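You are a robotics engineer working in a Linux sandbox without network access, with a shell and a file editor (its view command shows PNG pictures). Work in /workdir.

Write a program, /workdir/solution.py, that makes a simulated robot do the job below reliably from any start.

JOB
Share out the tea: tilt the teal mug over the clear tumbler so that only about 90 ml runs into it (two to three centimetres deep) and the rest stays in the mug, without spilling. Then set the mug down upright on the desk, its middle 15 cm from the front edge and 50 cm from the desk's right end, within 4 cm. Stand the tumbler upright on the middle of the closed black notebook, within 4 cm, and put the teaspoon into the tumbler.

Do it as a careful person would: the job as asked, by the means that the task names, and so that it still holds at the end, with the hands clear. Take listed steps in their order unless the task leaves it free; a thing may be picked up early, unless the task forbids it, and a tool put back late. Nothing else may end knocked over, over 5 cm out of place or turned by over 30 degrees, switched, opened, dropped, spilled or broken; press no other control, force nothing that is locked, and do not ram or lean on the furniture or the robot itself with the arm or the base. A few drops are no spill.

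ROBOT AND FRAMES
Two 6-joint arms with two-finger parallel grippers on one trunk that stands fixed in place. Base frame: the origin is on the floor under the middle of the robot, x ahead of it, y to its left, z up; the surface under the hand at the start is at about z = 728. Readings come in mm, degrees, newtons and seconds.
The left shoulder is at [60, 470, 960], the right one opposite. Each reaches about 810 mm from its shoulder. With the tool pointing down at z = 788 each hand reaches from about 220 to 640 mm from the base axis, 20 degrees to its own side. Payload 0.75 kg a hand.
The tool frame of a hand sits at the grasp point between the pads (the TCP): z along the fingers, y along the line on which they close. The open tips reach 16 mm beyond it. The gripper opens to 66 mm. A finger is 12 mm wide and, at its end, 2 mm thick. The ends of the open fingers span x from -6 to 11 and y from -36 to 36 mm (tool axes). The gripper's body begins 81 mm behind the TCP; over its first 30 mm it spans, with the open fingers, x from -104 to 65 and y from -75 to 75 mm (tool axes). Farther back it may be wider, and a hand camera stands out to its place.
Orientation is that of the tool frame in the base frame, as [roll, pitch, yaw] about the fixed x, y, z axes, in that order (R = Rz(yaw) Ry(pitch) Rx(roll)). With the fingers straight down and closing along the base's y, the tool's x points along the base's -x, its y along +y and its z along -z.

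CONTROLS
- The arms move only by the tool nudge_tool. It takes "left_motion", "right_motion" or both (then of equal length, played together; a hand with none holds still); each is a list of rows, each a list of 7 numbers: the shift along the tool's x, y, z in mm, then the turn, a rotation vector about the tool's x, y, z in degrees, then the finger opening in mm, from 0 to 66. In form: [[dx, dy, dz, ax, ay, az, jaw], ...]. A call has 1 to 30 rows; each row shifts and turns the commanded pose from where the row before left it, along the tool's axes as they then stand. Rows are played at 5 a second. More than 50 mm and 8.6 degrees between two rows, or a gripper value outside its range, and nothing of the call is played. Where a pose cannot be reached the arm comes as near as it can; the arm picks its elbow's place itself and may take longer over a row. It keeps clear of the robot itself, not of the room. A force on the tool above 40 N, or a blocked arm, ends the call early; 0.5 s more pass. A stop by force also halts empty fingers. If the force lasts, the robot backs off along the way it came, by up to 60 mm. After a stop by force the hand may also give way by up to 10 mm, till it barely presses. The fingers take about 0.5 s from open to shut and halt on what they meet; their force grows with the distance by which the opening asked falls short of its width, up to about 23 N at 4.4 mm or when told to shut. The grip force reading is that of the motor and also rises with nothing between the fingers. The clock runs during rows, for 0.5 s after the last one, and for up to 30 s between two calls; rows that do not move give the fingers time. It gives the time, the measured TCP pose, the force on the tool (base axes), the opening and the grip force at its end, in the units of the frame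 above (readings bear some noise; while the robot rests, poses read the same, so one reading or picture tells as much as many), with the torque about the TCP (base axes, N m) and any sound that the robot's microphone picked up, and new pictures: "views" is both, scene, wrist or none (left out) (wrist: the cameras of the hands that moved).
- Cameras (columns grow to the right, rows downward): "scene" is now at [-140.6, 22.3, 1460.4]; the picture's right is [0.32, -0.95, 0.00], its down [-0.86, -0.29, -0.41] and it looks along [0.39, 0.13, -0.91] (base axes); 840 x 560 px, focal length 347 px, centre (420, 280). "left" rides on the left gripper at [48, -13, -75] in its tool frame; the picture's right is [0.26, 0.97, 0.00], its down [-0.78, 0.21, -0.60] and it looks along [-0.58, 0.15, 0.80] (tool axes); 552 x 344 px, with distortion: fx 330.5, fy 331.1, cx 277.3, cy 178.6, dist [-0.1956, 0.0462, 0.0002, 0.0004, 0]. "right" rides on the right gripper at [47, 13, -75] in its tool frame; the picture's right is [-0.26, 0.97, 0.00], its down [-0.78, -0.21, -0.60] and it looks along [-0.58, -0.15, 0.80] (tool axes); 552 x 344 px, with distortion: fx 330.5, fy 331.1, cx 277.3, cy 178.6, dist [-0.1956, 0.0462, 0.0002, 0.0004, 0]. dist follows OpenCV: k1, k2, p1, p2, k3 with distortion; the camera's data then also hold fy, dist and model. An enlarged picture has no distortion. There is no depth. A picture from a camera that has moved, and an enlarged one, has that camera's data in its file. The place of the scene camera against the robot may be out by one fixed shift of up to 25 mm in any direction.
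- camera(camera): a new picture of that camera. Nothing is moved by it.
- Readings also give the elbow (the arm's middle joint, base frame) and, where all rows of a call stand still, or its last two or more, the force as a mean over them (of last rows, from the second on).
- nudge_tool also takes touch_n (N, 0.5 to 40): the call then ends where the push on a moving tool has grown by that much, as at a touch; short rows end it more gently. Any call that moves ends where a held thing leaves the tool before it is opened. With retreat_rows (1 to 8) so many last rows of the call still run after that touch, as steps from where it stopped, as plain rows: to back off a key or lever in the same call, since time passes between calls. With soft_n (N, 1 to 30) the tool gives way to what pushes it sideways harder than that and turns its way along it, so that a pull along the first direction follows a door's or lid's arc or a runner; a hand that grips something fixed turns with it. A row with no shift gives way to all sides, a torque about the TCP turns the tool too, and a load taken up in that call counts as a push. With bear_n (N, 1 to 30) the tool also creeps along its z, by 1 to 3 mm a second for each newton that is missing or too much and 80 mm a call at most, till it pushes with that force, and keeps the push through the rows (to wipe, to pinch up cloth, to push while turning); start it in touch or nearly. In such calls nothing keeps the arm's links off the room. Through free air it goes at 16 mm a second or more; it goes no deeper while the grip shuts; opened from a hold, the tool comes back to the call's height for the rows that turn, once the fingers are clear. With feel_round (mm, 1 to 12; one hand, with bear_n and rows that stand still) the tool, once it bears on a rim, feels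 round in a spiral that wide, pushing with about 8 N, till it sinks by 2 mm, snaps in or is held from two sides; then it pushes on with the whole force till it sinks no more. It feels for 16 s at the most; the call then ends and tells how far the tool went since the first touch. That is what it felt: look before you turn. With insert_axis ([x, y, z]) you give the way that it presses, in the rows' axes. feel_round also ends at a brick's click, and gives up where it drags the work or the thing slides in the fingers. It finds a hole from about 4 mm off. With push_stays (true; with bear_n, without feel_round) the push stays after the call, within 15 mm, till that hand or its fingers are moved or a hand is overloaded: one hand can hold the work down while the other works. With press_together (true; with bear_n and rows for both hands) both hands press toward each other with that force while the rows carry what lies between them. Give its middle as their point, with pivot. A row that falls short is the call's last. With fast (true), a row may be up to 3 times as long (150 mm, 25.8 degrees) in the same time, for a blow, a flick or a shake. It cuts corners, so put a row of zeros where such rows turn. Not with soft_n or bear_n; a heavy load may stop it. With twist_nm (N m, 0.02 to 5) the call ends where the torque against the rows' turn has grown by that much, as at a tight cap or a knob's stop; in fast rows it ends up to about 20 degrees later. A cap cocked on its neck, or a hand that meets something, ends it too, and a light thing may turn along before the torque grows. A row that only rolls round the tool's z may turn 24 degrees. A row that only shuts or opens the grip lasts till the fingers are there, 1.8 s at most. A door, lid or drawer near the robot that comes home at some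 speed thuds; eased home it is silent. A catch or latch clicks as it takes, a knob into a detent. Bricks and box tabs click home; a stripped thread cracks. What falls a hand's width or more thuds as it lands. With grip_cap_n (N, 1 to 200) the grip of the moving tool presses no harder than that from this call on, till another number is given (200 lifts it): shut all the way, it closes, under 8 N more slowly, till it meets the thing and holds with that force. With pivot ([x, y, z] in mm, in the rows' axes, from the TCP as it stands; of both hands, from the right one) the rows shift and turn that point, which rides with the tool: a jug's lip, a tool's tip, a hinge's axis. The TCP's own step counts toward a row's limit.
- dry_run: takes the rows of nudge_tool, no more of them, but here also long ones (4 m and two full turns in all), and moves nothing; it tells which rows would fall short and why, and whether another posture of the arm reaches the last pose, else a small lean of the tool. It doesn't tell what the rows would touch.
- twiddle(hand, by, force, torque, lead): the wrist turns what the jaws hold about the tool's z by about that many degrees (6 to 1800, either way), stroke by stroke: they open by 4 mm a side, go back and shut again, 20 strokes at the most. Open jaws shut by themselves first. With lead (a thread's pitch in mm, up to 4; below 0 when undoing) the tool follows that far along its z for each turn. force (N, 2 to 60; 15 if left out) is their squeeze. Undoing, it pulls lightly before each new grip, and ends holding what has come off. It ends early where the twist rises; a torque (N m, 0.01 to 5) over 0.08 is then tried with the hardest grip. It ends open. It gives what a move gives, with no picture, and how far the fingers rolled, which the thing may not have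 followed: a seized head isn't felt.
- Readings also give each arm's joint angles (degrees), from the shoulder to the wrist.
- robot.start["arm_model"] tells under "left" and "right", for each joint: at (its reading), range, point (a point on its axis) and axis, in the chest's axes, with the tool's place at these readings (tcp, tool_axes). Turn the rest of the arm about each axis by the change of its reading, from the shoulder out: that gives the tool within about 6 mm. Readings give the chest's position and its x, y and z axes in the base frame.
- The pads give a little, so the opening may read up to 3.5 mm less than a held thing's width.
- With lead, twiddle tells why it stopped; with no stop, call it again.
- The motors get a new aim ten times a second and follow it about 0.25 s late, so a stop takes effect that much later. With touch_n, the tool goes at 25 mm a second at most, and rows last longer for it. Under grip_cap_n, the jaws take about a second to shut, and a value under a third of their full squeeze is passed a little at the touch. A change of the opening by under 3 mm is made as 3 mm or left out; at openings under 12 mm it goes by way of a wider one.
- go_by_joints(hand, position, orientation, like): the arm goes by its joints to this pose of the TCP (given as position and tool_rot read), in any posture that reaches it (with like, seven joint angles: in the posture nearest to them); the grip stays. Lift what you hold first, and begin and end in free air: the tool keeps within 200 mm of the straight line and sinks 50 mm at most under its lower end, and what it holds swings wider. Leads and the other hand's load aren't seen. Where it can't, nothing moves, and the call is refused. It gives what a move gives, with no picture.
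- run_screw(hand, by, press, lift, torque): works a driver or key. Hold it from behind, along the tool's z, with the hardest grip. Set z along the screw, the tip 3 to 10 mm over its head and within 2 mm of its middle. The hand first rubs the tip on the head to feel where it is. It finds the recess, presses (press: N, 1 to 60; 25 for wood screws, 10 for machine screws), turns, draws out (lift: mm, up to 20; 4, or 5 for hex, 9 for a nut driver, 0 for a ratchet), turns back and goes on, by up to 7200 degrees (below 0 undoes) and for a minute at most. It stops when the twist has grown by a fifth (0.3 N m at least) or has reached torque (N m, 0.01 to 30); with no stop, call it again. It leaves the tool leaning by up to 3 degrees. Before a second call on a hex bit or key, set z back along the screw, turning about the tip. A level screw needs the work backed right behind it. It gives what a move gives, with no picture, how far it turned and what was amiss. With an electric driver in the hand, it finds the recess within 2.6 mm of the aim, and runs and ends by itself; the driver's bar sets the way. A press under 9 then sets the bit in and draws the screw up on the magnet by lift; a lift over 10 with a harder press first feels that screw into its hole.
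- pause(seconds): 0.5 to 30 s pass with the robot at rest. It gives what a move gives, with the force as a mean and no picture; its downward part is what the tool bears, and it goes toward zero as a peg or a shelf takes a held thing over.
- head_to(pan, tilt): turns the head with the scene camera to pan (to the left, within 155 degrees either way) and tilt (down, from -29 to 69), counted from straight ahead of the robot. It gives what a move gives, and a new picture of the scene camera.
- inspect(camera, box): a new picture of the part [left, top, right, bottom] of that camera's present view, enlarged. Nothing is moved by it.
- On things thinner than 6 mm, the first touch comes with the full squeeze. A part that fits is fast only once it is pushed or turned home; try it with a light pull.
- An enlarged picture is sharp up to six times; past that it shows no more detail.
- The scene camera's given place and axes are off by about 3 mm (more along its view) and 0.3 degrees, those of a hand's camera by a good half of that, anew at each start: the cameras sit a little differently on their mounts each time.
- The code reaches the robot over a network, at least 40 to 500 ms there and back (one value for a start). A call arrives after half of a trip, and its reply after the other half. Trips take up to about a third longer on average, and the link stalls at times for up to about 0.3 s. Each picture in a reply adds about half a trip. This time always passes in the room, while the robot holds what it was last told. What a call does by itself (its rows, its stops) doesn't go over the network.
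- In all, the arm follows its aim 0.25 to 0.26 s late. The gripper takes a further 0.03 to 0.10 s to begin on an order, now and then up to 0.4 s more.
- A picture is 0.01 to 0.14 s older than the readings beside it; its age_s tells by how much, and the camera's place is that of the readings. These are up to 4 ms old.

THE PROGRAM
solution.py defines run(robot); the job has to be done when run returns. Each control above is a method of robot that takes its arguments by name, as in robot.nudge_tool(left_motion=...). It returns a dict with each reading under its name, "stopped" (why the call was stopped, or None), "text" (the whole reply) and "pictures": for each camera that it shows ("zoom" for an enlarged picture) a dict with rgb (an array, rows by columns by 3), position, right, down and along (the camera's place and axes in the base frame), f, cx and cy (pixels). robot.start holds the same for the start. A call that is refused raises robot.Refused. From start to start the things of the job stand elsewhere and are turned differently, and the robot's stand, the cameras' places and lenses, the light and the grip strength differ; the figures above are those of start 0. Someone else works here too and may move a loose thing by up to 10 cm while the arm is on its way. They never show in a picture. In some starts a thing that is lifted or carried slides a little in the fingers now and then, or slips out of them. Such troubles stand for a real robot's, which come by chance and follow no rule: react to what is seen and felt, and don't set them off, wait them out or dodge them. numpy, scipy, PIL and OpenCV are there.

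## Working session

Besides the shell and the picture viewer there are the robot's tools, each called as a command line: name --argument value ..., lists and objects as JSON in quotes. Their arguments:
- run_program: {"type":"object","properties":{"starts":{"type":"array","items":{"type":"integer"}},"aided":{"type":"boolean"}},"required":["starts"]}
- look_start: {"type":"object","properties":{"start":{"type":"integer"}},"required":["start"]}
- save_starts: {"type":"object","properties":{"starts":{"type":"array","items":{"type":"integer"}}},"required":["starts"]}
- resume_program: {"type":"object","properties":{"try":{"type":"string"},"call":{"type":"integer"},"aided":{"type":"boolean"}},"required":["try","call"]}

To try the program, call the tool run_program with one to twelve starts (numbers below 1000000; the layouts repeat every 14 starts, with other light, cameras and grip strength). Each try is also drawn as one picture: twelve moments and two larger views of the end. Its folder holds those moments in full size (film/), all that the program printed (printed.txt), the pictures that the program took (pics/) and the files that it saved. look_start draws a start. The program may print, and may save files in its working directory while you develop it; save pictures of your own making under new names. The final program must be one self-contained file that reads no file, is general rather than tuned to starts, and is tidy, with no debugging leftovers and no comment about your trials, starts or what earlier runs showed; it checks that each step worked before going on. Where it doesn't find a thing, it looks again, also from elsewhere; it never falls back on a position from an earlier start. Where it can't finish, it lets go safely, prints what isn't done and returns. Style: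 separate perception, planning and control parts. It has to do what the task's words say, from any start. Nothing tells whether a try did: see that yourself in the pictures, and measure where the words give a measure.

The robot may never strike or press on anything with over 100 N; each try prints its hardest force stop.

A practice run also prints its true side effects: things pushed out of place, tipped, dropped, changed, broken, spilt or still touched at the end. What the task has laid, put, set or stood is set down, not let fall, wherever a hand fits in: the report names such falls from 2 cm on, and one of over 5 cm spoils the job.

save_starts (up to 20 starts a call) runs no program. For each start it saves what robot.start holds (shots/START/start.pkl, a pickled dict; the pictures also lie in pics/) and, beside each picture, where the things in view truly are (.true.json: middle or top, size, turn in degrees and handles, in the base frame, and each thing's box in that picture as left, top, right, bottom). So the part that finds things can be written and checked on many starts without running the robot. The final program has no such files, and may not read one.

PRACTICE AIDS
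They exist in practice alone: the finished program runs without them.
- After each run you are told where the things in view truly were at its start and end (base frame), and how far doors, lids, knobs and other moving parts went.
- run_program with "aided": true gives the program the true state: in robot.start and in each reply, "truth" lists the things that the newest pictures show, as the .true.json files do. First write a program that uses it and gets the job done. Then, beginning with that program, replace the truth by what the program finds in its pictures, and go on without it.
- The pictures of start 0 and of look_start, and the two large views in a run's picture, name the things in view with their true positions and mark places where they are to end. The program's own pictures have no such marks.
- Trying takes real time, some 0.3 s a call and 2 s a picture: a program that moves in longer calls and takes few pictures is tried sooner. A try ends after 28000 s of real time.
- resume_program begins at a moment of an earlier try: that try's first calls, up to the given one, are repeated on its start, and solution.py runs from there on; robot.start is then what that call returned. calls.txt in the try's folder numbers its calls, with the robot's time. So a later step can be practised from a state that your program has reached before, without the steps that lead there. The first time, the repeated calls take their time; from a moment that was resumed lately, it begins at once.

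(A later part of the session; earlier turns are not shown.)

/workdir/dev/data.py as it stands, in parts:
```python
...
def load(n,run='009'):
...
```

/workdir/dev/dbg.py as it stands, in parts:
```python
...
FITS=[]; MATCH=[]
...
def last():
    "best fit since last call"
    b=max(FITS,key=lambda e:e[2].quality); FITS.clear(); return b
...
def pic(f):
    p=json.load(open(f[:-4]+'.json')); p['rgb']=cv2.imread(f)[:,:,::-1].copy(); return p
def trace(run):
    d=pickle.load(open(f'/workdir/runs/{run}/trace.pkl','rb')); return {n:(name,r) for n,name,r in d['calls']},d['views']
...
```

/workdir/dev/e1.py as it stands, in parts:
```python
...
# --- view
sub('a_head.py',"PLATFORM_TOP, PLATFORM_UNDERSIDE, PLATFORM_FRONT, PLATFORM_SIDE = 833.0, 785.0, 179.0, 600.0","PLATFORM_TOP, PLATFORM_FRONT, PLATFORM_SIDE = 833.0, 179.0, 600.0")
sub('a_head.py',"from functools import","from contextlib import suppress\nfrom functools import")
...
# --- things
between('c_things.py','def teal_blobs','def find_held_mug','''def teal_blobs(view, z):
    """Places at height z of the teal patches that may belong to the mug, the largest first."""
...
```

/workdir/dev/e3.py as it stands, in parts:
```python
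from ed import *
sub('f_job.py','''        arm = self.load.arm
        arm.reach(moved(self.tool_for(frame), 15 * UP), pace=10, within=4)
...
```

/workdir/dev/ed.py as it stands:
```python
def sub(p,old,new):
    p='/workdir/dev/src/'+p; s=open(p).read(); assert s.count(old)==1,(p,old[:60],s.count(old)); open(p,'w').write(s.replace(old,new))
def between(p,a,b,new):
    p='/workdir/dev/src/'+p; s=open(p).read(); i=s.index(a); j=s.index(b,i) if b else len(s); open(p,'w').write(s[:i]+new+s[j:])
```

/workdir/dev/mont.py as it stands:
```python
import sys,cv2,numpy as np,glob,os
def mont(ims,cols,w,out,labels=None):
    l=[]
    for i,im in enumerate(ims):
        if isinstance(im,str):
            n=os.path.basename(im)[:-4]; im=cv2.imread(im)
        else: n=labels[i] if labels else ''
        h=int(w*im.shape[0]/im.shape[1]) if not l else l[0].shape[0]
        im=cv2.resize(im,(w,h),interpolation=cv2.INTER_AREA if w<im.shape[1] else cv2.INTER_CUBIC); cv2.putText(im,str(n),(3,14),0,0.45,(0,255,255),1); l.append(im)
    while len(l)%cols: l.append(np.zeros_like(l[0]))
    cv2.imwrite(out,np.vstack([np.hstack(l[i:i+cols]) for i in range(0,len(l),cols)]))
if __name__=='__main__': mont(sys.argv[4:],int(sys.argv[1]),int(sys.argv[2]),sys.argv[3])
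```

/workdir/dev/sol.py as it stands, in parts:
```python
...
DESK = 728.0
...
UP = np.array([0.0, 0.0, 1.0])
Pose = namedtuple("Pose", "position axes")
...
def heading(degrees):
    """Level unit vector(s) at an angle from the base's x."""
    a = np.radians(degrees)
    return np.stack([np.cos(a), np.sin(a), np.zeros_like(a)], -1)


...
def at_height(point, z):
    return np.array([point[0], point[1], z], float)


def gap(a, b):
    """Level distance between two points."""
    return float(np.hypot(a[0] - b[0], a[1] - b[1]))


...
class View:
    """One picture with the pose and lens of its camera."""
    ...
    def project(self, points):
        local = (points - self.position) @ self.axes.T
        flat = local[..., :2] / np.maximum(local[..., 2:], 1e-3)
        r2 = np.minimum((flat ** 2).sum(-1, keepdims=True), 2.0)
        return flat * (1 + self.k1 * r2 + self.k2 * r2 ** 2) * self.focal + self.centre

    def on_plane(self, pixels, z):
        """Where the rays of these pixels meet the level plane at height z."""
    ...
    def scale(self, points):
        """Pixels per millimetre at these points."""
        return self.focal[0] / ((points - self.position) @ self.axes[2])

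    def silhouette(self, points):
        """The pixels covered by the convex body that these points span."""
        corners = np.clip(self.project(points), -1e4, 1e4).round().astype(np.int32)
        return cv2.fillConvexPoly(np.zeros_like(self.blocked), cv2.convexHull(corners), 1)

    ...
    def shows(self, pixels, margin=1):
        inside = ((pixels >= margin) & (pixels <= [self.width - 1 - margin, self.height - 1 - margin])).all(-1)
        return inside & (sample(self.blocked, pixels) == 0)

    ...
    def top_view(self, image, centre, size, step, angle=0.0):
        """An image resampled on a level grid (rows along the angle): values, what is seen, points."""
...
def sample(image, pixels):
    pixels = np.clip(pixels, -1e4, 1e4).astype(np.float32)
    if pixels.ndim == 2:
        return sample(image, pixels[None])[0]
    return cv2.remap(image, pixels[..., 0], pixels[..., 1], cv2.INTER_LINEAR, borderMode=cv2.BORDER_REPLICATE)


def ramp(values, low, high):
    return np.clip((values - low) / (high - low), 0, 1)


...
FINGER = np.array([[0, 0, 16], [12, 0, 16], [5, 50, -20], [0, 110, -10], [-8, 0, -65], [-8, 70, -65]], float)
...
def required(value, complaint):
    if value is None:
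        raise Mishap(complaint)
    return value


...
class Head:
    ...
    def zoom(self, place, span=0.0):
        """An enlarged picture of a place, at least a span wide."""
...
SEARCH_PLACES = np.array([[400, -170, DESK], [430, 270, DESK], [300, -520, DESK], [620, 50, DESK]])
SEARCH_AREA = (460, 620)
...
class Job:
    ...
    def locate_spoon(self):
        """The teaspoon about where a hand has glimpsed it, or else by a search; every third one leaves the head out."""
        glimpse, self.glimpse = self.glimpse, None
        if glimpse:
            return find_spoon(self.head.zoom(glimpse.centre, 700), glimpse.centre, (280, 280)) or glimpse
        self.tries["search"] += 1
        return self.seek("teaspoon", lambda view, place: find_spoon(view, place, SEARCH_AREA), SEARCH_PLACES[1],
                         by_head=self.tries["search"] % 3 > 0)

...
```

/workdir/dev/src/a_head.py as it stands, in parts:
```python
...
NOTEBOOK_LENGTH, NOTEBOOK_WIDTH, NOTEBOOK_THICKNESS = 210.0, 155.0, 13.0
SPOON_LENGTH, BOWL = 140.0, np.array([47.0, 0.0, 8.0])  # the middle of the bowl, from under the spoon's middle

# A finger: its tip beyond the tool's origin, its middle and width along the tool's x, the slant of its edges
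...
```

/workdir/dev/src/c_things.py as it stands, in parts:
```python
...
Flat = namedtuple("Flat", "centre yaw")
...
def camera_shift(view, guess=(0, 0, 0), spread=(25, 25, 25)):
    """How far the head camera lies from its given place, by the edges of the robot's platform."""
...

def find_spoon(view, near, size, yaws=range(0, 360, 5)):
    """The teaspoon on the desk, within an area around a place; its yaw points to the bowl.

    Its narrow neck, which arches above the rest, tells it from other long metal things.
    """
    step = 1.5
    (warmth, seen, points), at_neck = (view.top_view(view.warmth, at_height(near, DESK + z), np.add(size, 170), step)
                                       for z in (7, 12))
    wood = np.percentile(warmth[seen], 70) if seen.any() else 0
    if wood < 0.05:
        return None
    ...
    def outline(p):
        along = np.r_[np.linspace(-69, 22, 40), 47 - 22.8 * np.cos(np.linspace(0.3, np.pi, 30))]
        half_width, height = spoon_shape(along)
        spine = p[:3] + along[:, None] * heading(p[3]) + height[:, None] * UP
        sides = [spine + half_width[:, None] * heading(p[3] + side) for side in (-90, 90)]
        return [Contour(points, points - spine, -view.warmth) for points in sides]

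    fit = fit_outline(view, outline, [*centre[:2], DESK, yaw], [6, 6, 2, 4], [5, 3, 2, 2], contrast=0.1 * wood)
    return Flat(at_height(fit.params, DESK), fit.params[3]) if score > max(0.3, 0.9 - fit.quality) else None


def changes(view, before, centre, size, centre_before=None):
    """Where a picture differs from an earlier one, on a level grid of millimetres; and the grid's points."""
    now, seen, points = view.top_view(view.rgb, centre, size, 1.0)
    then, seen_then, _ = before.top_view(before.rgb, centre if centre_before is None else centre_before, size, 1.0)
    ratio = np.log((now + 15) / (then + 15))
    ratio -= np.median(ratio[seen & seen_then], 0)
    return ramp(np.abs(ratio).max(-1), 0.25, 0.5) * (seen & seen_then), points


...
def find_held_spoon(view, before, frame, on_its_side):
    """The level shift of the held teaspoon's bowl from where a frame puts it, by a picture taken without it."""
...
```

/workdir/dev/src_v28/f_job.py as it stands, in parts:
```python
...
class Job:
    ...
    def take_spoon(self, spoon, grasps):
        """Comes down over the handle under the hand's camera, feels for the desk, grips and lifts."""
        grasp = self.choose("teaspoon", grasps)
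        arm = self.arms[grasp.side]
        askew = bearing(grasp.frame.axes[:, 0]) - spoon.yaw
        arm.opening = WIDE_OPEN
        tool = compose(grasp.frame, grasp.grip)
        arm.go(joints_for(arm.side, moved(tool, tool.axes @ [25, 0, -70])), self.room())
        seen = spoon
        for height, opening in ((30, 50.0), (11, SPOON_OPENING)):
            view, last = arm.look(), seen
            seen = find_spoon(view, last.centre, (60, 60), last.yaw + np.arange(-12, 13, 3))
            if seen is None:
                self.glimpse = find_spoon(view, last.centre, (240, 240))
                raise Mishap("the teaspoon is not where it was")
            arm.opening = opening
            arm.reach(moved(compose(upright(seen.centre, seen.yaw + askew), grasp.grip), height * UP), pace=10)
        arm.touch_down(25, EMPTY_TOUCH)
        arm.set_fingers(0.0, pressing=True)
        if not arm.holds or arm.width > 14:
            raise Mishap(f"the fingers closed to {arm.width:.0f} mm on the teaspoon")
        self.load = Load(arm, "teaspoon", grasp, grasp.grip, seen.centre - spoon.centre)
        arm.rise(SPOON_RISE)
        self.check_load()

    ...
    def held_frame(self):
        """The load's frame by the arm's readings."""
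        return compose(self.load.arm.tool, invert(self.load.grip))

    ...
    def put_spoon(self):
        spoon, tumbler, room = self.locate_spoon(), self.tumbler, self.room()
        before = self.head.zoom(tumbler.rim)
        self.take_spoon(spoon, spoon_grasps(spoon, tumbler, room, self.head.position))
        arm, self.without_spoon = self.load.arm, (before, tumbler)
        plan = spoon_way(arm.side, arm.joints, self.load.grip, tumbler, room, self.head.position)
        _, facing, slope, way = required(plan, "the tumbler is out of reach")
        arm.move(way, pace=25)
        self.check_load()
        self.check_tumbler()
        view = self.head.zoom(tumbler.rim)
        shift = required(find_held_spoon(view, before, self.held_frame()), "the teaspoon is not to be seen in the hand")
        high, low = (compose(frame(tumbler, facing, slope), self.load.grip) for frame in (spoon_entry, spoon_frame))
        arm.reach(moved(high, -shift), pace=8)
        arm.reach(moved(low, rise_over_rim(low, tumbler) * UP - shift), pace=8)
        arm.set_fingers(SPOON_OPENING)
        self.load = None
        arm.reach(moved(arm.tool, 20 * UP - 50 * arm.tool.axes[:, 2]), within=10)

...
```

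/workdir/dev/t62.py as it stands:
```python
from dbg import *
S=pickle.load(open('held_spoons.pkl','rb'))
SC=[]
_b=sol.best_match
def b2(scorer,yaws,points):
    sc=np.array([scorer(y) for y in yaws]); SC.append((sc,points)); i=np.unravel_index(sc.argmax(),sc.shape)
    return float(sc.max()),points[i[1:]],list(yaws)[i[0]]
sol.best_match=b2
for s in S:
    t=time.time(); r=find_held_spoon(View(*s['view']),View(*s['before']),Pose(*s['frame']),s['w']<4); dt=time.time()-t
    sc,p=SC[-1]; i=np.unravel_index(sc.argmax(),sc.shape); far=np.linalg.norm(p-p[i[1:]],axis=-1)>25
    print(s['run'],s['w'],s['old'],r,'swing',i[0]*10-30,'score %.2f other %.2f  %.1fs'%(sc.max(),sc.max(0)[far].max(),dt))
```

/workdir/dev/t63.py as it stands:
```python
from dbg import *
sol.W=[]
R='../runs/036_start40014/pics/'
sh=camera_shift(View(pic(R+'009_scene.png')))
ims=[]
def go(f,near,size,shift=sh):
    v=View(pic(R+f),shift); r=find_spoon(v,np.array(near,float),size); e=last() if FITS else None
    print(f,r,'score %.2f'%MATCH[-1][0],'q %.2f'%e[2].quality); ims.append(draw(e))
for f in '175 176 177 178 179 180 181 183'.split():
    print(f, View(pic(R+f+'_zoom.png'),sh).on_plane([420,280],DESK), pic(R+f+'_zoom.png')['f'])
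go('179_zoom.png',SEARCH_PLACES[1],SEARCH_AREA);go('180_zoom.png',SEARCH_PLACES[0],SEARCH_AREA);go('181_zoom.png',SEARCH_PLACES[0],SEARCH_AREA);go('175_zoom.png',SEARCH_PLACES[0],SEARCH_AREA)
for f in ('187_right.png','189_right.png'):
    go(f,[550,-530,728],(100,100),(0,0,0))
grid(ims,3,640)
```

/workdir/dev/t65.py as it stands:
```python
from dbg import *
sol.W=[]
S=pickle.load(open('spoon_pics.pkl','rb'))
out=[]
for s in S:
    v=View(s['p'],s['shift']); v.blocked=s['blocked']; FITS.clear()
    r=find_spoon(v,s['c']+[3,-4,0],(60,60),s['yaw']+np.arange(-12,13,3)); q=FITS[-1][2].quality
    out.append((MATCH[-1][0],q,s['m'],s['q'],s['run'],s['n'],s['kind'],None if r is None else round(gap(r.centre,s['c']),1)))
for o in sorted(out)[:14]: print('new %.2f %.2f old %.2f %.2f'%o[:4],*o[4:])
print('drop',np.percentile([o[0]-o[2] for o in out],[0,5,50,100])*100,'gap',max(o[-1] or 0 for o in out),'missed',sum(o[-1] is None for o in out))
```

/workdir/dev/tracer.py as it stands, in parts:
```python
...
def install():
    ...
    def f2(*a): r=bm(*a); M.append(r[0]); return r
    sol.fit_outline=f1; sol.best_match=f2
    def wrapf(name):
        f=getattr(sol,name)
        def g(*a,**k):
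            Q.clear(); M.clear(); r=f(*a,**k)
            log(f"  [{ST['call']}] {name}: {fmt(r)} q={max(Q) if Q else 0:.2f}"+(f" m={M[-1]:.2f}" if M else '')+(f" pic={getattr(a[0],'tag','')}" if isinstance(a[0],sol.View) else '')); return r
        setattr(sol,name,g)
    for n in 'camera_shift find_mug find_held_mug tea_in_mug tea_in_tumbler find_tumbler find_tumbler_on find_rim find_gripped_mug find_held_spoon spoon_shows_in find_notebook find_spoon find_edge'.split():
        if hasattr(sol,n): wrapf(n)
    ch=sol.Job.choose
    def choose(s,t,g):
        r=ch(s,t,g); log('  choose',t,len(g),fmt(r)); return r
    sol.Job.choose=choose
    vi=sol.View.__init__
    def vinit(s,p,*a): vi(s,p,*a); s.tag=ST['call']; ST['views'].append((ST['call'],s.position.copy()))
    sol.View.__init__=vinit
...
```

```bash
cd /workdir/dev; cat > t66.py <<'E'
from dbg import *
sol.W=[]
S=pickle.load(open('spoon_pics.pkl','rb'))
R='../runs/036_start40014/pics/'
sh=camera_shift(View(pic(R+'009_scene.png')))
def profile(v,c,yaw,a0=-2,a1=20):
    wm,seen,_=v.top_view(v.warmth,at_height(c,DESK+7),(230,230),1.5); wood=np.percentile(wm[seen],70)
    al=np.linspace(a0,a1,12); ac=np.arange(-12,12.1,1)
    P=at_height(c,DESK+12)+al[:,None,None]*heading(yaw)+ac[None,:,None]*heading(yaw+90)
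    px=v.project(P); ok=v.shows(px); b=ramp(sample(v.warmth,px)/wood,0.45,0.85)
    return np.where(ok,b,np.nan)
rows=[]
for s in S:
    v=View(s['p'],s['shift']); v.blocked=s['blocked']
    b=np.nan_to_num(profile(v,s['c'],s['yaw']),nan=0.65).mean(0)
    rows.append((float((1-b).sum()),s['run'],s['n'],s['kind'],''.join(str(min(9,int(10*(1-x)))) for x in b)))
rows.sort(reverse=True)
for r in rows[:12]+rows[-3:]: print('%.1f'%r[0],*r[1:])
print()
for f,c,yaw,s in (('175_zoom.png',[586.6,-531.2],171.6,sh),('175_zoom.png',[570,-530],172,sh),('181_zoom.png',[556,-533],177,sh),('187_right.png',[596.3,-537.4],176,(0,0,0)),('189_right.png',[587.2,-536.9],175.6,(0,0,0))):
    b=np.nan_to_num(profile(View(pic(R+f),s),c,yaw),nan=.65).mean(0); print('%.1f'%(1-b).sum(),f,''.join(str(min(9,int(10*(1-x)))) for x in b))
E
python t66.py
```

```text
18.3 027_start113 160 left 3334456669999988888888876
16.0 027_start113 158 left 1233344558999976777776665
15.1 027_start113 132 left 1122333457999986677777654
13.9 021_start15 117 left 0011122234899986677777665
12.5 021_start15 119 left 0001122235999966666665543
12.2 027_start113 134 left 0000001122799999888765443
10.1 027_start118 141 left 0001223333999993333332111
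9.9 032_start118 126 left 1111222333899995333222111
9.9 027_start118 117 left 0111223333799995333222110
9.9 032_start111 128 left 0000011223599999554432211
9.8 027_start111 128 left 0000111123399998555443210
9.0 027_start118 115 left 0000012233999996222221110
4.4 027_start120 156 left 0000000000499980000000000
4.3 032_start119 124 left 0000000000699960000000000
4.3 027_start119 137 left 0000000002999910000000000

13.0 175_zoom.png 0112468999999998653100000
15.8 175_zoom.png 1124579999999999997530000
15.9 181_zoom.png 7899999999999997000000122
13.6 187_right.png 0059999999999998200000000
14.5 189_right.png 0038999999999999740000000
```

```bash
cd /workdir/dev; python - <<'E'
import pickle,numpy as np
S=pickle.load(open('spoon_pics.pkl','rb'))
for k in('zoom','left','right'):
    print(k,sorted((s['q'],s['m']) for s in S if s['kind']==k)[:14],sum(s['kind']==k for s in S))
E
grep -h 'find_spoon' ../runs/01[5-9]*/log.txt ../runs/020*/log.txt| grep -v None | sed 's/.*q=//; s/m=//; s/pic.*//' | sort -n | head -8 | tr '\n' '|'; ls ../shots | wc -l; ls ../shots/1
```

```text
zoom [(0.79, 0.82), (0.84, 0.58), (0.85, 0.58), (0.87, 0.6), (0.87, 0.89), (0.9, 0.67), (0.9, 0.84), (0.91, 0.63), (0.91, 0.87), (0.92, 0.6), (0.92, 0.61), (0.92, 0.63), (0.93, 0.84), (0.94, 0.6)] 48
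left [(0.5, 0.75), (0.52, 0.48), (0.56, 0.46), (0.56, 0.79), (0.61, 0.61), (0.64, 0.52), (0.64, 0.8), (0.68, 0.82), (0.69, 0.78), (0.71, 0.55), (0.72, 0.84), (0.72, 0.87), (0.72, 0.88), (0.73, 0.75)] 97
right [] 0
0.47 0.42 |0.48 0.42 |0.49 0.42 |0.49 0.42 |0.49 0.42 |0.49 0.42 |0.49 0.42 |0.49 0.42 |22
pics
start.pkl
```

```bash
cd /workdir/dev; python - <<'E'
from ed import *
old=open('src_v28/c_things.py').read()
a=old.index('def find_spoon('); b=old.index('def changes(')
between('c_things.py','def find_spoon(','def changes(',old[a:b])
sub('c_things.py','''def find_spoon(view, near, size, yaws=range(0, 360, 5)):
    """The teaspoon on the desk, within an area around a place; its yaw points to the bowl."""
''','''def find_spoon(view, near, size, yaws=range(0, 360, 5), least=0.72):
    """The teaspoon on the desk, within an area around a place; its yaw points to the bowl.

    At least this share of its outline has to fit, which tells it from other long metal things.
    """
''')
sub('c_things.py','''if score > max(0.3, 0.9 - fit.quality) else None''','''if score > 0.3 and fit.quality > least else None''')
sub('f_job.py','''            seen = find_spoon(view, last.centre, (60, 60), last.yaw + np.arange(-12, 13, 3))
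            if seen is None:
                self.glimpse = find_spoon(view, last.centre, (240, 240))
''','''            seen = find_spoon(view, last.centre, (60, 60), last.yaw + np.arange(-12, 13, 3), least=0.44)
            if seen is None:
                self.glimpse = find_spoon(view, last.centre, (240, 240), least=0.5)
''')
sub('f_job.py','if not arm.holds or arm.width > 14:','if not arm.holds or arm.width > HANDLE_WIDTH + 1.5:')
sub('f_job.py','''        view = self.head.zoom(tumbler.rim)
        shift = required(find_held_spoon(view, before, self.held_frame()), "the teaspoon is not to be seen in the hand")
''','''        shift = find_held_spoon(self.head.zoom(tumbler.rim), before, self.held_frame(), arm.width < HANDLE_WIDTH / 2)
        shift = required(shift, "the teaspoon is not to be seen in the hand")
''')
sub('f_job.py','HANDLE_WIDTH + 1.5','SPOON_WIDTH + 1.5'); sub('f_job.py','HANDLE_WIDTH / 2','SPOON_WIDTH / 2')
sub('a_head.py','''SPOON_LENGTH, BOWL = 140.0, np.array([47.0, 0.0, 8.0])  # the middle of the bowl, from under the spoon's middle
''','''SPOON_LENGTH, SPOON_WIDTH = 140.0, 9.0  # the width is that of its handle
BOWL = np.array([47.0, 0.0, 8.0])  # the middle of its bowl, from under its own middle
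''')
E
python build.py; diff src_v28/c_things.py src/c_things.py | head -90; sed -i 's/np.arange(-12,13,3))/np.arange(-12,13,3),least=0.72 if s["kind"]=="zoom" else 0.44)/' t65.py; python t65.py | tail -3; python t63.py | tail -6; python t62.py | sort -k1,1 | awk '{print $(NF-3), $(NF-1)}' | sort -n | head -4
```

```text
1737 lines
275,276c275,279
< def find_spoon(view, near, size, yaws=range(0, 360, 5)):
<     """The teaspoon on the desk, within an area around a place; its yaw points to the bowl."""
---
> def find_spoon(view, near, size, yaws=range(0, 360, 5), least=0.72):
>     """The teaspoon on the desk, within an area around a place; its yaw points to the bowl.
> 
>     At least this share of its outline has to fit, which tells it from other long metal things.
>     """
304c307
<     return Flat(at_height(fit.params, DESK), fit.params[3]) if score > max(0.3, 0.9 - fit.quality) else None
---
>     return Flat(at_height(fit.params, DESK), fit.params[3]) if score > 0.3 and fit.quality > least else None
316,317c319,320
< def find_held_spoon(view, before, frame):
<     """The level shift of the held teaspoon's bowl from where a frame puts it, by a picture taken without it."""
---
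> def bowl_template(view, bowl, axes):
>     """A teaspoon's neck and bowl on a level grid around the bowl, and strips beside the neck and around the bowl."""
319,327c322,336
<     half_width, height = spoon_shape(along)
<     bowl = frame.position + frame.axes @ [47, 0, 8]
<     template = np.zeros((141, 141), np.uint8)
<     for x, radius, z in zip(along, half_width, height):
<         section = frame.position + np.array([[x, -radius, z], [x, radius, z], [x, 0, z - 0.5 * radius]]) @ frame.axes.T
<         cells = view.on_plane(view.project(section), bowl[2]) - bowl + 70
<         cv2.fillConvexPoly(template, cells[:, 1::-1].round().astype(np.int32), 1)
<     template = cv2.morphologyEx(template, cv2.MORPH_CLOSE, np.ones((3, 3)))
<     beside = cv2.distanceTransform(1 - template, cv2.DIST_L2, 3)
---
>     body = np.zeros((141, 141), np.uint8)
>     for x, radius, z in zip(along - BOWL[0], *spoon_shape(along)):
>         section = np.array([[x, -radius, z], [x, radius, z], [x, 0, z - 0.5 * radius]]) - BOWL[2] * UP
>         cells = view.on_plane(view.project(bowl + section @ axes.T), bowl[2]) - bowl + 70
>         cv2.fillConvexPoly(body, cells[:, 1::-1].round().astype(np.int32), 1)
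>     body = cv2.morphologyEx(body, cv2.MORPH_CLOSE, np.ones((3, 3)))
>     beside = cv2.distanceTransform(1 - body, cv2.DIST_L2, 3)
>     ahead, across = template_grid(70, 1, bearing(view.on_plane(view.project(bowl + axes[:, 0]), bowl[2]) - bowl))
>     sector = np.digitize(np.degrees(np.arctan2(across, ahead)), [-135, -45, 45, 135])
>     return body, [(beside > 3) & (beside < 9) & (sector == i) for i in range(5)]
> 
> 
> def find_held_spoon(view, before, frame, on_its_side):
>     """The level shift of the held teaspoon's bowl from where a frame puts it, by a picture taken without it."""
>     bowl = frame.position + frame.axes @ BOWL
329,330c338,346
<     score = (correlate(changed, template) - correlate(changed, (beside > 3) & (beside < 9)))[70:-70, 70:-70]
<     return points[70:-70, 70:-70][np.unravel_index(score.argmax(), score.shape)] - bowl if score.max() > 0.3 else None
---
> 
>     def scorer(swing):
>         axes = turn(swing * unit(bowl - view.position)) @ frame.axes
>         templates = (bowl_template(view, bowl, axes @ turn([90 * on_its_side * way, 0, 0])) for way in (-1, 1))
>         return np.max([correlate(changed, body) - np.max([correlate(changed, strip) for strip in strips], 0)
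>                        for body, strips in templates], 0)[70:-70, 70:-70]
> 
>     score, place, _ = best_match(scorer, range(-20, 21, 10), points[70:-70, 70:-70])
>     return place - bowl if score > 0.3 else None
new 0.48 0.52 old 0.48 0.52 027_start111 115 left 0.1
new 0.49 0.77 old 0.47 0.77 026_start107 23 left 0.0
drop [-3.7 -1.4  0.5  6.1] gap 1.3 missed 0
179_zoom.png None score 0.27 q 0.85
180_zoom.png None score 0.28 q 0.26
181_zoom.png None score 0.60 q 0.65
175_zoom.png None score 0.75 q 0.54
187_right.png None score 0.73 q 0.31
189_right.png None score 0.76 q 0.32
0.37 0.00
0.39 0.18
0.39 0.27
0.41 0.14
```

```bash
cd /workdir/dev; cat > t67.py <<'E'
from dbg import *
import os
for d in sorted(glob.glob('../runs/03[0-6]_start*')):
    fs=sorted(glob.glob(d+'/pics/*.png')); sc=[f for f in fs if f.endswith('scene.png')]
    if len(sc)<3 or os.path.exists(d+'/trace.pkl'): continue
    sh=camera_shift(View(pic(sc[-1])))
    if sh is None: sh=camera_shift(View(pic(sc[1])))
    out=[]
    for i,f in enumerate(fs):
        if not f.endswith('zoom.png'): continue
        j=json.load(open(f[:-4]+'.json')); j['rgb']=np.zeros((560,840,3),np.uint8); v=View(j,sh)
        if gap(v.on_plane([420,280],DESK),SEARCH_PLACES[1])<6 and 0.9<v.scale(SEARCH_PLACES[1])<1.5 and int(os.path.basename(f)[:3])>60:
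            FITS.clear(); r=find_spoon(View(pic(f),sh),SEARCH_PLACES[1],SEARCH_AREA); out.append('%s:%s m%.2f q%.2f'%(os.path.basename(f)[:3],r is not None,MATCH[-1][0],FITS[-1][2].quality))
            if r is None or len(out)>1: continue
            for g,w in zip([g for g in fs[i:] if g.endswith('left.png')][:2],(66,50)):
                v=View(pic(g)); ax=v.axes.T@np.array([[.26,.97,0],[-.78,.21,-.6],[-.58,.15,.8]]); t=Pose(v.position-ax@[48,-13,-75],ax)
                for sign in (-1,1): v.blocked|=v.silhouette(t.position+((FINGER+[0,w/2,0])*[1,sign,1])@t.axes.T)
                FITS.clear(); r2=find_spoon(v,r.centre,(60,60),r.yaw+np.arange(-12,13,3),least=.44); out.append('hand %s m%.2f q%.2f'%(r2 is not None,MATCH[-1][0],FITS[-1][2].quality if FITS else 0)); r=r2 or r
    print(d[8:],*out[:5],sep=' | ',flush=True)
E
timeout 560 python t67.py; python - <<'E'
import pickle
S=pickle.load(open('spoon_pics.pkl','rb'))
print([(s['run'],s['n'],s['q'],s['m']) for s in S if s['kind']!='zoom' and s['p']['position'][2]>1000])
E
```

```text
030_start308 | 196:True m0.85 q0.94 | hand True m0.85 q0.87 | hand True m0.82 q0.83
030_start309 | 134:True m0.82 q1.00 | hand True m0.77 q0.84 | hand True m0.69 q0.82 | 163:True m0.66 q0.75 | 221:False m0.46 q0.35
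030_start310 | 149:True m0.86 q0.93 | hand True m0.84 q0.84 | hand True m0.83 q0.78
030_start311 | 166:True m0.79 q1.00 | hand True m0.90 q1.00 | hand True m0.91 q1.00 | 193:True m0.79 q0.99 | 270:True m0.78 q1.00
030_start312 | 175:True m0.82 q0.79 | hand True m0.33 q0.56 | hand True m0.88 q0.93
030_start313 | 147:True m0.63 q0.94 | hand True m0.72 q0.82 | hand True m0.73 q0.81 | 168:True m0.63 q0.96
030_start314 | 164:True m0.81 q0.90 | hand True m0.80 q0.79 | hand True m0.75 q0.74
033_start315 | 145:True m0.84 q0.96 | hand True m0.90 q0.92 | hand True m0.86 q0.90
033_start316 | 202:True m0.85 q1.00 | hand True m0.84 q0.94 | hand True m0.80 q0.93 | 228:True m0.89 q0.86
033_start317 | 196:True m0.64 q0.95 | hand True m0.37 q0.76 | hand True m0.59 q0.86
033_start318 | 118:True m0.75 q1.00 | hand True m0.91 q0.91 | hand True m0.86 q0.95
033_start319 | 147:True m0.87 q0.95 | hand True m0.83 q0.86 | hand True m0.82 q0.85
033_start320 | 143:True m0.68 q0.91 | hand True m0.87 q0.88 | hand True m0.86 q0.84
033_start321 | 143:True m0.90 q0.98 | hand True m0.88 q0.84 | hand False m0.16 q0.30 | 160:True m0.81 q0.99
034_start322 | 199:True m0.82 q0.94 | hand True m0.86 q0.86 | hand True m0.83 q0.84
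034_start323 | 144:True m0.81 q1.00 | hand True m0.75 q0.79 | hand True m0.69 q0.84
034_start324 | 144:True m0.86 q0.99 | hand True m0.83 q0.79 | hand True m0.80 q0.77
034_start325 | 195:True m0.80 q0.99 | hand True m0.92 q0.97 | hand True m0.89 q0.96
034_start326 | 195:True m0.83 q0.75 | hand True m0.92 q0.81 | hand True m0.93 q0.95
034_start327 | 154:True m0.62 q0.94 | hand True m0.71 q0.82 | hand True m0.72 q0.82
034_start328 | 162:True m0.81 q0.91 | hand True m0.83 q0.81 | hand True m0.78 q0.75
035_start40001 | 198:True m0.78 q1.00 | hand True m0.91 q0.97 | hand True m0.41 q0.55
035_start40002 | 192:True m0.83 q0.72 | hand True m0.93 q0.88 | hand True m0.91 q0.94
035_start40003 | 196:True m0.64 q0.91 | hand True m0.69 q0.82 | hand True m0.72 q0.85
035_start40004 | 151:True m0.82 q0.90 | hand True m0.79 q0.81 | hand True m0.73 q0.74
035_start40005 | 143:True m0.88 q1.00 | hand True m0.88 q0.92 | hand True m0.87 q0.89
035_start40006 | 220:True m0.83 q1.00 | hand True m0.84 q0.94 | hand True m0.82 q0.91
035_start40007 | 173:True m0.58 q0.96 | hand True m0.42 q0.77 | hand True m0.58 q0.88
036_start40008 | 144:True m0.76 q0.99 | hand True m0.91 q0.93 | hand True m0.86 q0.93
036_start40009 | 150:True m0.86 q0.95 | hand True m0.86 q0.88 | hand True m0.86 q0.82
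036_start40010 | 147:True m0.67 q0.91 | hand True m0.89 q0.83 | hand True m0.86 q0.81
036_start40011 | 148:True m0.90 q0.97 | hand True m0.88 q0.82 | hand True m0.86 q0.72
036_start40012 | 204:True m0.85 q0.98 | hand True m0.85 q0.87 | hand True m0.80 q0.82
036_start40013 | 143:True m0.80 q1.00 | hand True m0.79 q0.79 | hand True m0.70 q0.80
[('024_start107', 86, 0.99, 0.58)]
```

```bash
cd /workdir/dev; python - <<'E'
from ed import *
old=open('src_v28/c_things.py').read()
a=old.index('def find_spoon('); b=old.index('def changes(')
between('c_things.py','def find_spoon(','def changes(',old[a:b]+'''def has_neck(view, spoon):
    """Whether a find is as narrow before its bowl as the teaspoon is, unlike other long metal things."""
    neck = spoon.centre + 9 * heading(spoon.yaw) + 12 * UP
    warmth, seen, _ = view.top_view(view.warmth, neck, (22, 60), 1.0, spoon.yaw)
    profile = np.where(seen, warmth, warmth.max()).mean(0)
    metal = profile < 0.6 * profile[24:37].min() + 0.4 * np.percentile(profile, 80)
    return metal[18:43].sum()


''')
sub('f_job.py',', least=0.44)',')'); sub('f_job.py','(240, 240), least=0.5)','(240, 240))')
E
python build.py; cat > t68.py <<'E'
from dbg import *
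import os,collections
S=pickle.load(open('spoon_pics.pkl','rb'))
W=collections.defaultdict(list)
for s in S:
    v=View(s['p'],s['shift']); v.blocked=s['blocked']
    W['far' if s['p']['position'][2]>1000 else 'near'].append(int(has_neck(v,Flat(s['c'],s['yaw']))))
for k in W: print(k,sorted(collections.Counter(W[k]).items()))
for d in sorted(glob.glob('../runs/03[0-6]_start*')):
    fs=sorted(glob.glob(d+'/pics/*.png')); sc=[f for f in fs if f.endswith('scene.png')]
    if len(sc)<3 or os.path.exists(d+'/trace.pkl'): continue
    sh=camera_shift(View(pic(sc[-1])))
    if sh is None: sh=camera_shift(View(pic(sc[1])))
    out=[]
    for i,f in enumerate(fs):
        if not f.endswith('zoom.png'): continue
        j=json.load(open(f[:-4]+'.json')); j['rgb']=np.zeros((560,840,3),np.uint8); v=View(j,sh)
        if gap(v.on_plane([420,280],DESK),SEARCH_PLACES[1])<6 and 0.9<v.scale(SEARCH_PLACES[1])<1.5 and int(os.path.basename(f)[:3])>60 and not out:
            v=View(pic(f),sh); r=find_spoon(v,SEARCH_PLACES[1],SEARCH_AREA); out.append(r and int(has_neck(v,r)))
        if len(out)==1 and 1.0<v.scale(np.array([370,-270,728.]))<1.4 and gap(v.on_plane([420,280],DESK),[370,-280])<70:
            v=View(pic(f),sh); r=find_spoon(v,np.array([560,-530,728.]),(200,200)); out.append(('mic',r and (int(has_neck(v,r)),r.centre[:2].round().tolist())))
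    print(d[8:],*out,flush=True)
E
timeout 570 python t68.py
```

```text
1743 lines
far [(3, 1), (4, 20), (5, 23), (6, 4), (8, 1)]
near [(3, 2), (4, 31), (5, 53), (6, 4), (7, 2), (8, 1), (11, 2), (12, 1)]
030_start308 4 ('mic', (16, [553.0, -531.0]))
030_start309 4 ('mic', (15, [594.0, -582.0]))
030_start310 5 ('mic', (15, [547.0, -533.0]))
030_start311 4 ('mic', (15, [595.0, -532.0]))
030_start312 5 ('mic', (14, [569.0, -533.0]))
030_start313 5 ('mic', (14, [597.0, -536.0]))
030_start314 4 ('mic', (15, [546.0, -584.0]))
033_start315 4 ('mic', (13, [526.0, -529.0]))
033_start316 4 ('mic', (14, [617.0, -583.0]))
033_start317 6
033_start318 4 ('mic', (13, [566.0, -532.0]))
033_start319 4 ('mic', (14, [567.0, -537.0]))
033_start320 5 ('mic', (14, [565.0, -482.0]))
033_start321 4 ('mic', (13, [580.0, -531.0]))
034_start322 4 ('mic', (14, [552.0, -532.0]))
034_start323 4 ('mic', (14, [613.0, -583.0]))
034_start324 5 ('mic', (15, [551.0, -531.0]))
034_start325 5 ('mic', (14, [598.0, -530.0]))
034_start326 6 ('mic', (16, [548.0, -529.0]))
034_start327 5 ('mic', (14, [613.0, -533.0]))
034_start328 4 ('mic', (15, [549.0, -583.0]))
035_start40001 4 ('mic', (14, [598.0, -530.0]))
035_start40002 6 ('mic', (15, [547.0, -533.0]))
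035_start40003 4 ('mic', (14, [601.0, -534.0]))
035_start40004 4 ('mic', (14, [571.0, -584.0]))
035_start40005 5 ('mic', (14, [517.0, -535.0]))
035_start40006 3 ('mic', (15, [597.0, -577.0]))
035_start40007 5
036_start40008 4 ('mic', (14, [555.0, -530.0]))
036_start40009 4 ('mic', (13, [568.0, -534.0]))
036_start40010 5 ('mic', (14, [546.0, -480.0]))
036_start40011 4 ('mic', (14, [575.0, -532.0]))
036_start40012 3 ('mic', (15, [559.0, -534.0]))
036_start40013 4 ('mic', (13, [625.0, -584.0]))
036_start40014 4 ('mic', (14, [565.0, -531.0]))
```

```bash
cd /workdir/dev; python - <<'E'
from ed import *
between('c_things.py','def has_neck(','def changes(','''def search_spoon(view, near, size):
    """Like find_spoon, but passes over other long metal things, which lack the teaspoon's narrow neck."""
    spoon = find_spoon(view, near, size)
    if spoon is None:
        return None
    neck = spoon.centre + 9 * heading(spoon.yaw) + 12 * UP
    warmth, seen, _ = view.top_view(view.warmth, neck, (22, 60), 1.0, spoon.yaw)
    across = np.where(seen, warmth, warmth.max()).mean(0)
    metal = across < 0.6 * across[24:37].min() + 0.4 * np.percentile(across, 80)
    return spoon if metal[18:43].sum() < SPOON_WIDTH + 2 else None


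''')
sub('f_job.py','return find_spoon(self.head.zoom(glimpse.centre, 700)','return search_spoon(self.head.zoom(glimpse.centre, 700)')
sub('f_job.py','lambda view, place: find_spoon(view, place, SEARCH_AREA)','lambda view, place: search_spoon(view, place, SEARCH_AREA)')
sub('f_job.py','self.glimpse = find_spoon(view','self.glimpse = search_spoon(view')
E
sed -i 's/find_notebook find_spoon find_edge/find_notebook find_spoon search_spoon find_edge/' tracer.py
python build.py; diff src_v28/f_job.py src/f_job.py; awk 'length>120' sol.py; cp stub.py ../solution.py; sed -n 108,116p ../runs/036_start40014/calls.txt | cut -c1-150
```

```text
1746 lines
89c89
<             return find_spoon(self.head.zoom(glimpse.centre, 700), glimpse.centre, (280, 280)) or glimpse
---
>             return search_spoon(self.head.zoom(glimpse.centre, 700), glimpse.centre, (280, 280)) or glimpse
91c91
<         return self.seek("teaspoon", lambda view, place: find_spoon(view, place, SEARCH_AREA), SEARCH_PLACES[1],
---
>         return self.seek("teaspoon", lambda view, place: search_spoon(view, place, SEARCH_AREA), SEARCH_PLACES[1],
181c181
<                 self.glimpse = find_spoon(view, last.centre, (240, 240))
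---
>                 self.glimpse = search_spoon(view, last.centre, (240, 240))
187c187
<         if not arm.holds or arm.width > 14:
---
>         if not arm.holds or arm.width > SPOON_WIDTH + 1.5:
401,402c401,402
<         view = self.head.zoom(tumbler.rim)
<         shift = required(find_held_spoon(view, before, self.held_frame()), "the teaspoon is not to be seen in the hand")
---
>         shift = find_held_spoon(self.head.zoom(tumbler.rim), before, self.held_frame(), arm.width < SPOON_WIDTH / 2)
>         shift = required(shift, "the teaspoon is not to be seen in the hand")
108 216.5 s nudge_tool
109 217.7 s nudge_tool
110 219.4 s nudge_tool
111 222.3 s nudge_tool
112 228.4 s nudge_tool
113 234.5 s nudge_tool
114 234.9 s inspect
115 235.5 s inspect
116 236.2 s inspect
```

run_program --starts '[40014,313]'

```text
start 40014: the program ran to its end; ended at 991 s after 569 calls; force stops 0; side effects: tumbler was let fall 4 cm into its place; picture: runs/039_start40014/film.png
truly, at the start (base frame, mm): mug middle [302.0, -214.0, 775.0], turned 112.0 degrees; tumbler middle [307.0, -40.0, 774.0], turned 133.0 degrees; desk front top [335.0, -100.0, 728.0], turned -90.0 degrees; notebook middle [383.0, 137.0, 734.0], turned -100.0 degrees; teaspoon middle [364.0, 315.0, 735.0], turned 103.0 degrees; monitor power button middle [671.0, -215.0, 868.0], slid to -0.0 (shut 0.0, open 2.0); memory card middle [496.0, -168.0, 729.0], turned -78.0 degrees; usb stick middle [579.0, -172.0, 732.0], turned -105.0 degrees; input one release tab middle [701.0, -310.0, 857.0], turned to -0.0 degrees (shut 0.0, open 30.0); wireless mouse middle [595.0, -338.0, 752.0], turned -104.0 degrees; keypad zero key middle [533.0, -66.0, 736.0], slid to -0.0 (shut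 0.0, open 2.0); input two release tab middle [693.0, -352.0, 857.0], turned to -0.0 degrees (shut 0.0, open 30.0); input one gain knob middle [696.0, -331.0, 849.0], turned to 0.0 degrees (shut 0.0, open 270.0); right speaker power switch middle [669.0, -483.0, 1109.0], turned to -11.0 degrees (shut -11.0, open 11.0); left mouse button middle [627.0, -330.0, 762.0], slid to -0.0 (shut 0.0, open 1.0); input two gain knob middle [689.0, -373.0, 849.0], turned to 0.0 degrees (shut 0.0, open 270.0)
truly, at the end (base frame, mm): mug middle [351.0, -270.0, 775.0], turned -169.0 degrees; tumbler middle [318.0, 47.0, 782.0], turned 131.0 degrees; desk front top [335.0, -100.0, 728.0], turned -90.0 degrees; notebook middle [383.0, 137.0, 734.0], turned -99.0 degrees; teaspoon middle [364.0, 315.0, 735.0], turned 103.0 degrees; microfibre cloth middle [379.0, 694.0, 731.0], its own corners [[214.0, 864.0, 731.0], [212.0, 540.0, 732.0], [535.0, 532.0, 731.0], [537.0, 855.0, 733.0]], 100% lying open; condenser microphone middle [550.0, -530.0, 738.0], turned 87.0 degrees; headphone volume knob middle [668.0, -490.0, 849.0], turned to 0.0 degrees (shut 0.0, open 270.0); wireless mouse middle [595.0, -338.0, 752.0], turned -104.0 degrees; main volume knob middle [673.0, -461.0, 842.0], turned to 45.0 degrees (shut 0.0, open 270.0); mouse pad middle [580.0, -346.0, 729.0], turned -98.0 degrees; right mouse button middle [619.0, -360.0, 762.0], slid to -0.0 (shut 0.0, open 1.0); headphone plug middle [678.0, -492.0, 822.0], turned -100.0 degrees; monitor mix knob middle [686.0, -392.0, 848.0], turned to 135.0 degrees (shut 0.0, open 270.0); scroll wheel middle [624.0, -345.0, 760.0], turned to 0.0 degrees (shut 0.0, open 360.0); input two gain knob middle [689.0, -373.0, 849.0],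 turned to 0.0 degrees (shut 0.0, open 270.0)
truly, parts that move: monitor power button slides from 0 (shut) to 2 (open) mm: -0 at the start, -0 to -0 on the way, -0 at the end; input one release tab turns from 0 (shut) to 30 (open) degrees: -0 at the start, -0 to -0 on the way, -0 at the end; keypad zero key slides from 0 (shut) to 2 (open) mm: -0 at the start, -0 to -0 on the way, -0 at the end; input two release tab turns from 0 (shut) to 30 (open) degrees: -0 at the start, -0 to -0 on the way, -0 at the end; input one gain knob turns from 0 (shut) to 270 (open) degrees: 0 at the start, 0 to 0 on the way, 0 at the end; right speaker power switch turns from -11 (shut) to 11 (open) degrees: -11 at the start, -11 to -11 on the way, -11 at the end; left mouse button slides from 0 (shut) to 1 (open) mm: -0 at the start, -0 to -0 on the way, -0 at the end; input two gain knob turns from 0 (shut) to 270 (open) degrees: 0 at the start, 0 to 0 on the way, 0 at the end
The tumbler holds 63 ml.
The tumbler holds 85 ml.
While standing the tumbler on the notebook: the left arm was stopped in row 9 (left hand): the held thing left the tool.
While standing the tumbler on the notebook: the tumbler is not to be found.
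While standing the tumbler on the notebook: the tumbler is not to be found.
While standing the tumbler on the notebook: the tumbler is not to be found.
While standing the tumbler on the notebook: the tumbler is not to be found.
While standing the tumbler on the notebook: the tumbler is not to be found.
While standing the tumbler on the notebook: the tumbler is not to be found.
While standing the tumbler on the notebook: the tumbler is not to be found.
While standing the tumbler on the notebook: the tumbler is not to be found.
While standing the tumbler on the notebook: the tumbler is not to be found.
While standing the tumbler on the notebook: the tumbler is not to be found.
While standing the tumbler on the notebook: the tumbler is not to be found.
While standing the tumbler on the notebook: the tumbler is not to be found.
While standing the tumbler on the notebook: the tumbler is not to be found.
While standing the tumbler on the notebook: the tumbler is not to be found.
While standing the tumbler on the notebook: the tumbler is not to be found.
While standing the tumbler on the notebook: the tumbler is not to be found.
Not done: standing the tumbler on the notebook, putting the teaspoon into the tumbler

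start 313: the program ran to its end; ended at 1157 s after 560 calls; force stops 1, the hardest at 40 N; side effects: none; picture: runs/039_start313/film.png
truly, at the start (base frame, mm): mug middle [446.0, -212.0, 775.0], turned 86.0 degrees; tumbler middle [338.0, -93.0, 774.0], turned -162.0 degrees; desk front top [385.0, -100.0, 728.0], turned -90.0 degrees; notebook middle [360.0, 96.0, 734.0], turned -82.0 degrees; teaspoon middle [289.0, 328.0, 735.0], turned -66.0 degrees; altgr key middle [580.0, 73.0, 736.0], slid to -0.0 (shut 0.0, open 2.0); space bar middle [579.0, 143.0, 736.0], slid to -0.0 (shut 0.0, open 2.0); menu key middle [581.0, 50.0, 736.0], slid to -0.0 (shut 0.0, open 2.0); right ctrl key middle [581.0, 27.0, 736.0], slid to -0.0 (shut 0.0, open 2.0); comma key middle [599.0, 99.0, 738.0], slid to -0.0 (shut 0.0, open 2.0); m key middle [598.0, 117.0, 738.0], slid to -0.0 (shut 0.0, open 2.0); point key middle [599.0, 82.0, 738.0], slid to -0.0 (shut 0.0, open 2.0); n key middle [598.0, 135.0, 738.0], slid to -0.0 (shut 0.0, open 2.0); slash key middle [599.0, 64.0, 738.0], slid to -0.0 (shut 0.0, open 2.0); b key middle [597.0, 152.0, 738.0], slid to -0.0 (shut 0.0, open 2.0); alt key middle [578.0, 212.0, 736.0], slid to -0.0 (shut 0.0, open 2.0)
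truly, at the end (base frame, mm): mug middle [390.0, -273.0, 775.0], turned -162.0 degrees; tumbler middle [360.0, 91.0, 787.0], turned -160.0 degrees; desk front top [385.0, -100.0, 728.0], turned -90.0 degrees; notebook middle [360.0, 96.0, 734.0], turned -82.0 degrees; teaspoon middle [259.0, 335.0, 727.0], turned -5.0 degrees; microfibre cloth middle [429.0, 694.0, 731.0], its own corners [[264.0, 864.0, 731.0], [262.0, 540.0, 732.0], [585.0, 532.0, 731.0], [587.0, 855.0, 733.0]], 100% lying open; condenser microphone middle [600.0, -530.0, 738.0], turned 87.0 degrees
truly, parts that move: altgr key slides from 0 (shut) to 2 (open) mm: -0 at the start, -0 to -0 on the way, -0 at the end; space bar slides from 0 (shut) to 2 (open) mm: -0 at the start, -0 to -0 on the way, -0 at the end; menu key slides from 0 (shut) to 2 (open) mm: -0 at the start, -0 to -0 on the way, -0 at the end; right ctrl key slides from 0 (shut) to 2 (open) mm: -0 at the start, -0 to -0 on the way, -0 at the end; comma key slides from 0 (shut) to 2 (open) mm: -0 at the start, -0 to -0 on the way, -0 at the end; m key slides from 0 (shut) to 2 (open) mm: -0 at the start, -0 to -0 on the way, -0 at the end; point key slides from 0 (shut) to 2 (open) mm: -0 at the start, -0 to -0 on the way, -0 at the end; n key slides from 0 (shut) to 2 (open) mm: -0 at the start, -0 to -0 on the way, -0 at the end
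The tumbler holds 89 ml.
While putting the teaspoon into the tumbler: the left arm was stopped in row 1 (left hand): the force on the tool passed its limit at 40 N (the readings are from after the stop).
While putting the teaspoon into the tumbler: the teaspoon is not to be seen in the hand.
While putting the teaspoon into the tumbler: the teaspoon is not to be found.
While putting the teaspoon into the tumbler: the teaspoon is not to be seen in the hand.
While putting the teaspoon into the tumbler: the hand met nothing where it should have.
While putting the teaspoon into the tumbler: the teaspoon is not to be found.
While putting the teaspoon into the tumbler: the hand met nothing where it should have.
While putting the teaspoon into the tumbler: the hand met nothing where it should have.
While putting the teaspoon into the tumbler: the teaspoon is not to be found.
While putting the teaspoon into the tumbler: the hand met nothing where it should have.
While putting the teaspoon into the tumbler: the hand met nothing where it should have.
While putting the teaspoon into the tumbler: the teaspoon is not to be found.
While putting the teaspoon into the tumbler: the hand met nothing where it should have.
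While putting the teaspoon into the tumbler: the hand met nothing where it should have.
While putting the teaspoon into the tumbler: the teaspoon is not to be found.
While putting the teaspoon into the tumbler: the hand met nothing where it should have.
Not done: putting the teaspoon into the tumbler
```

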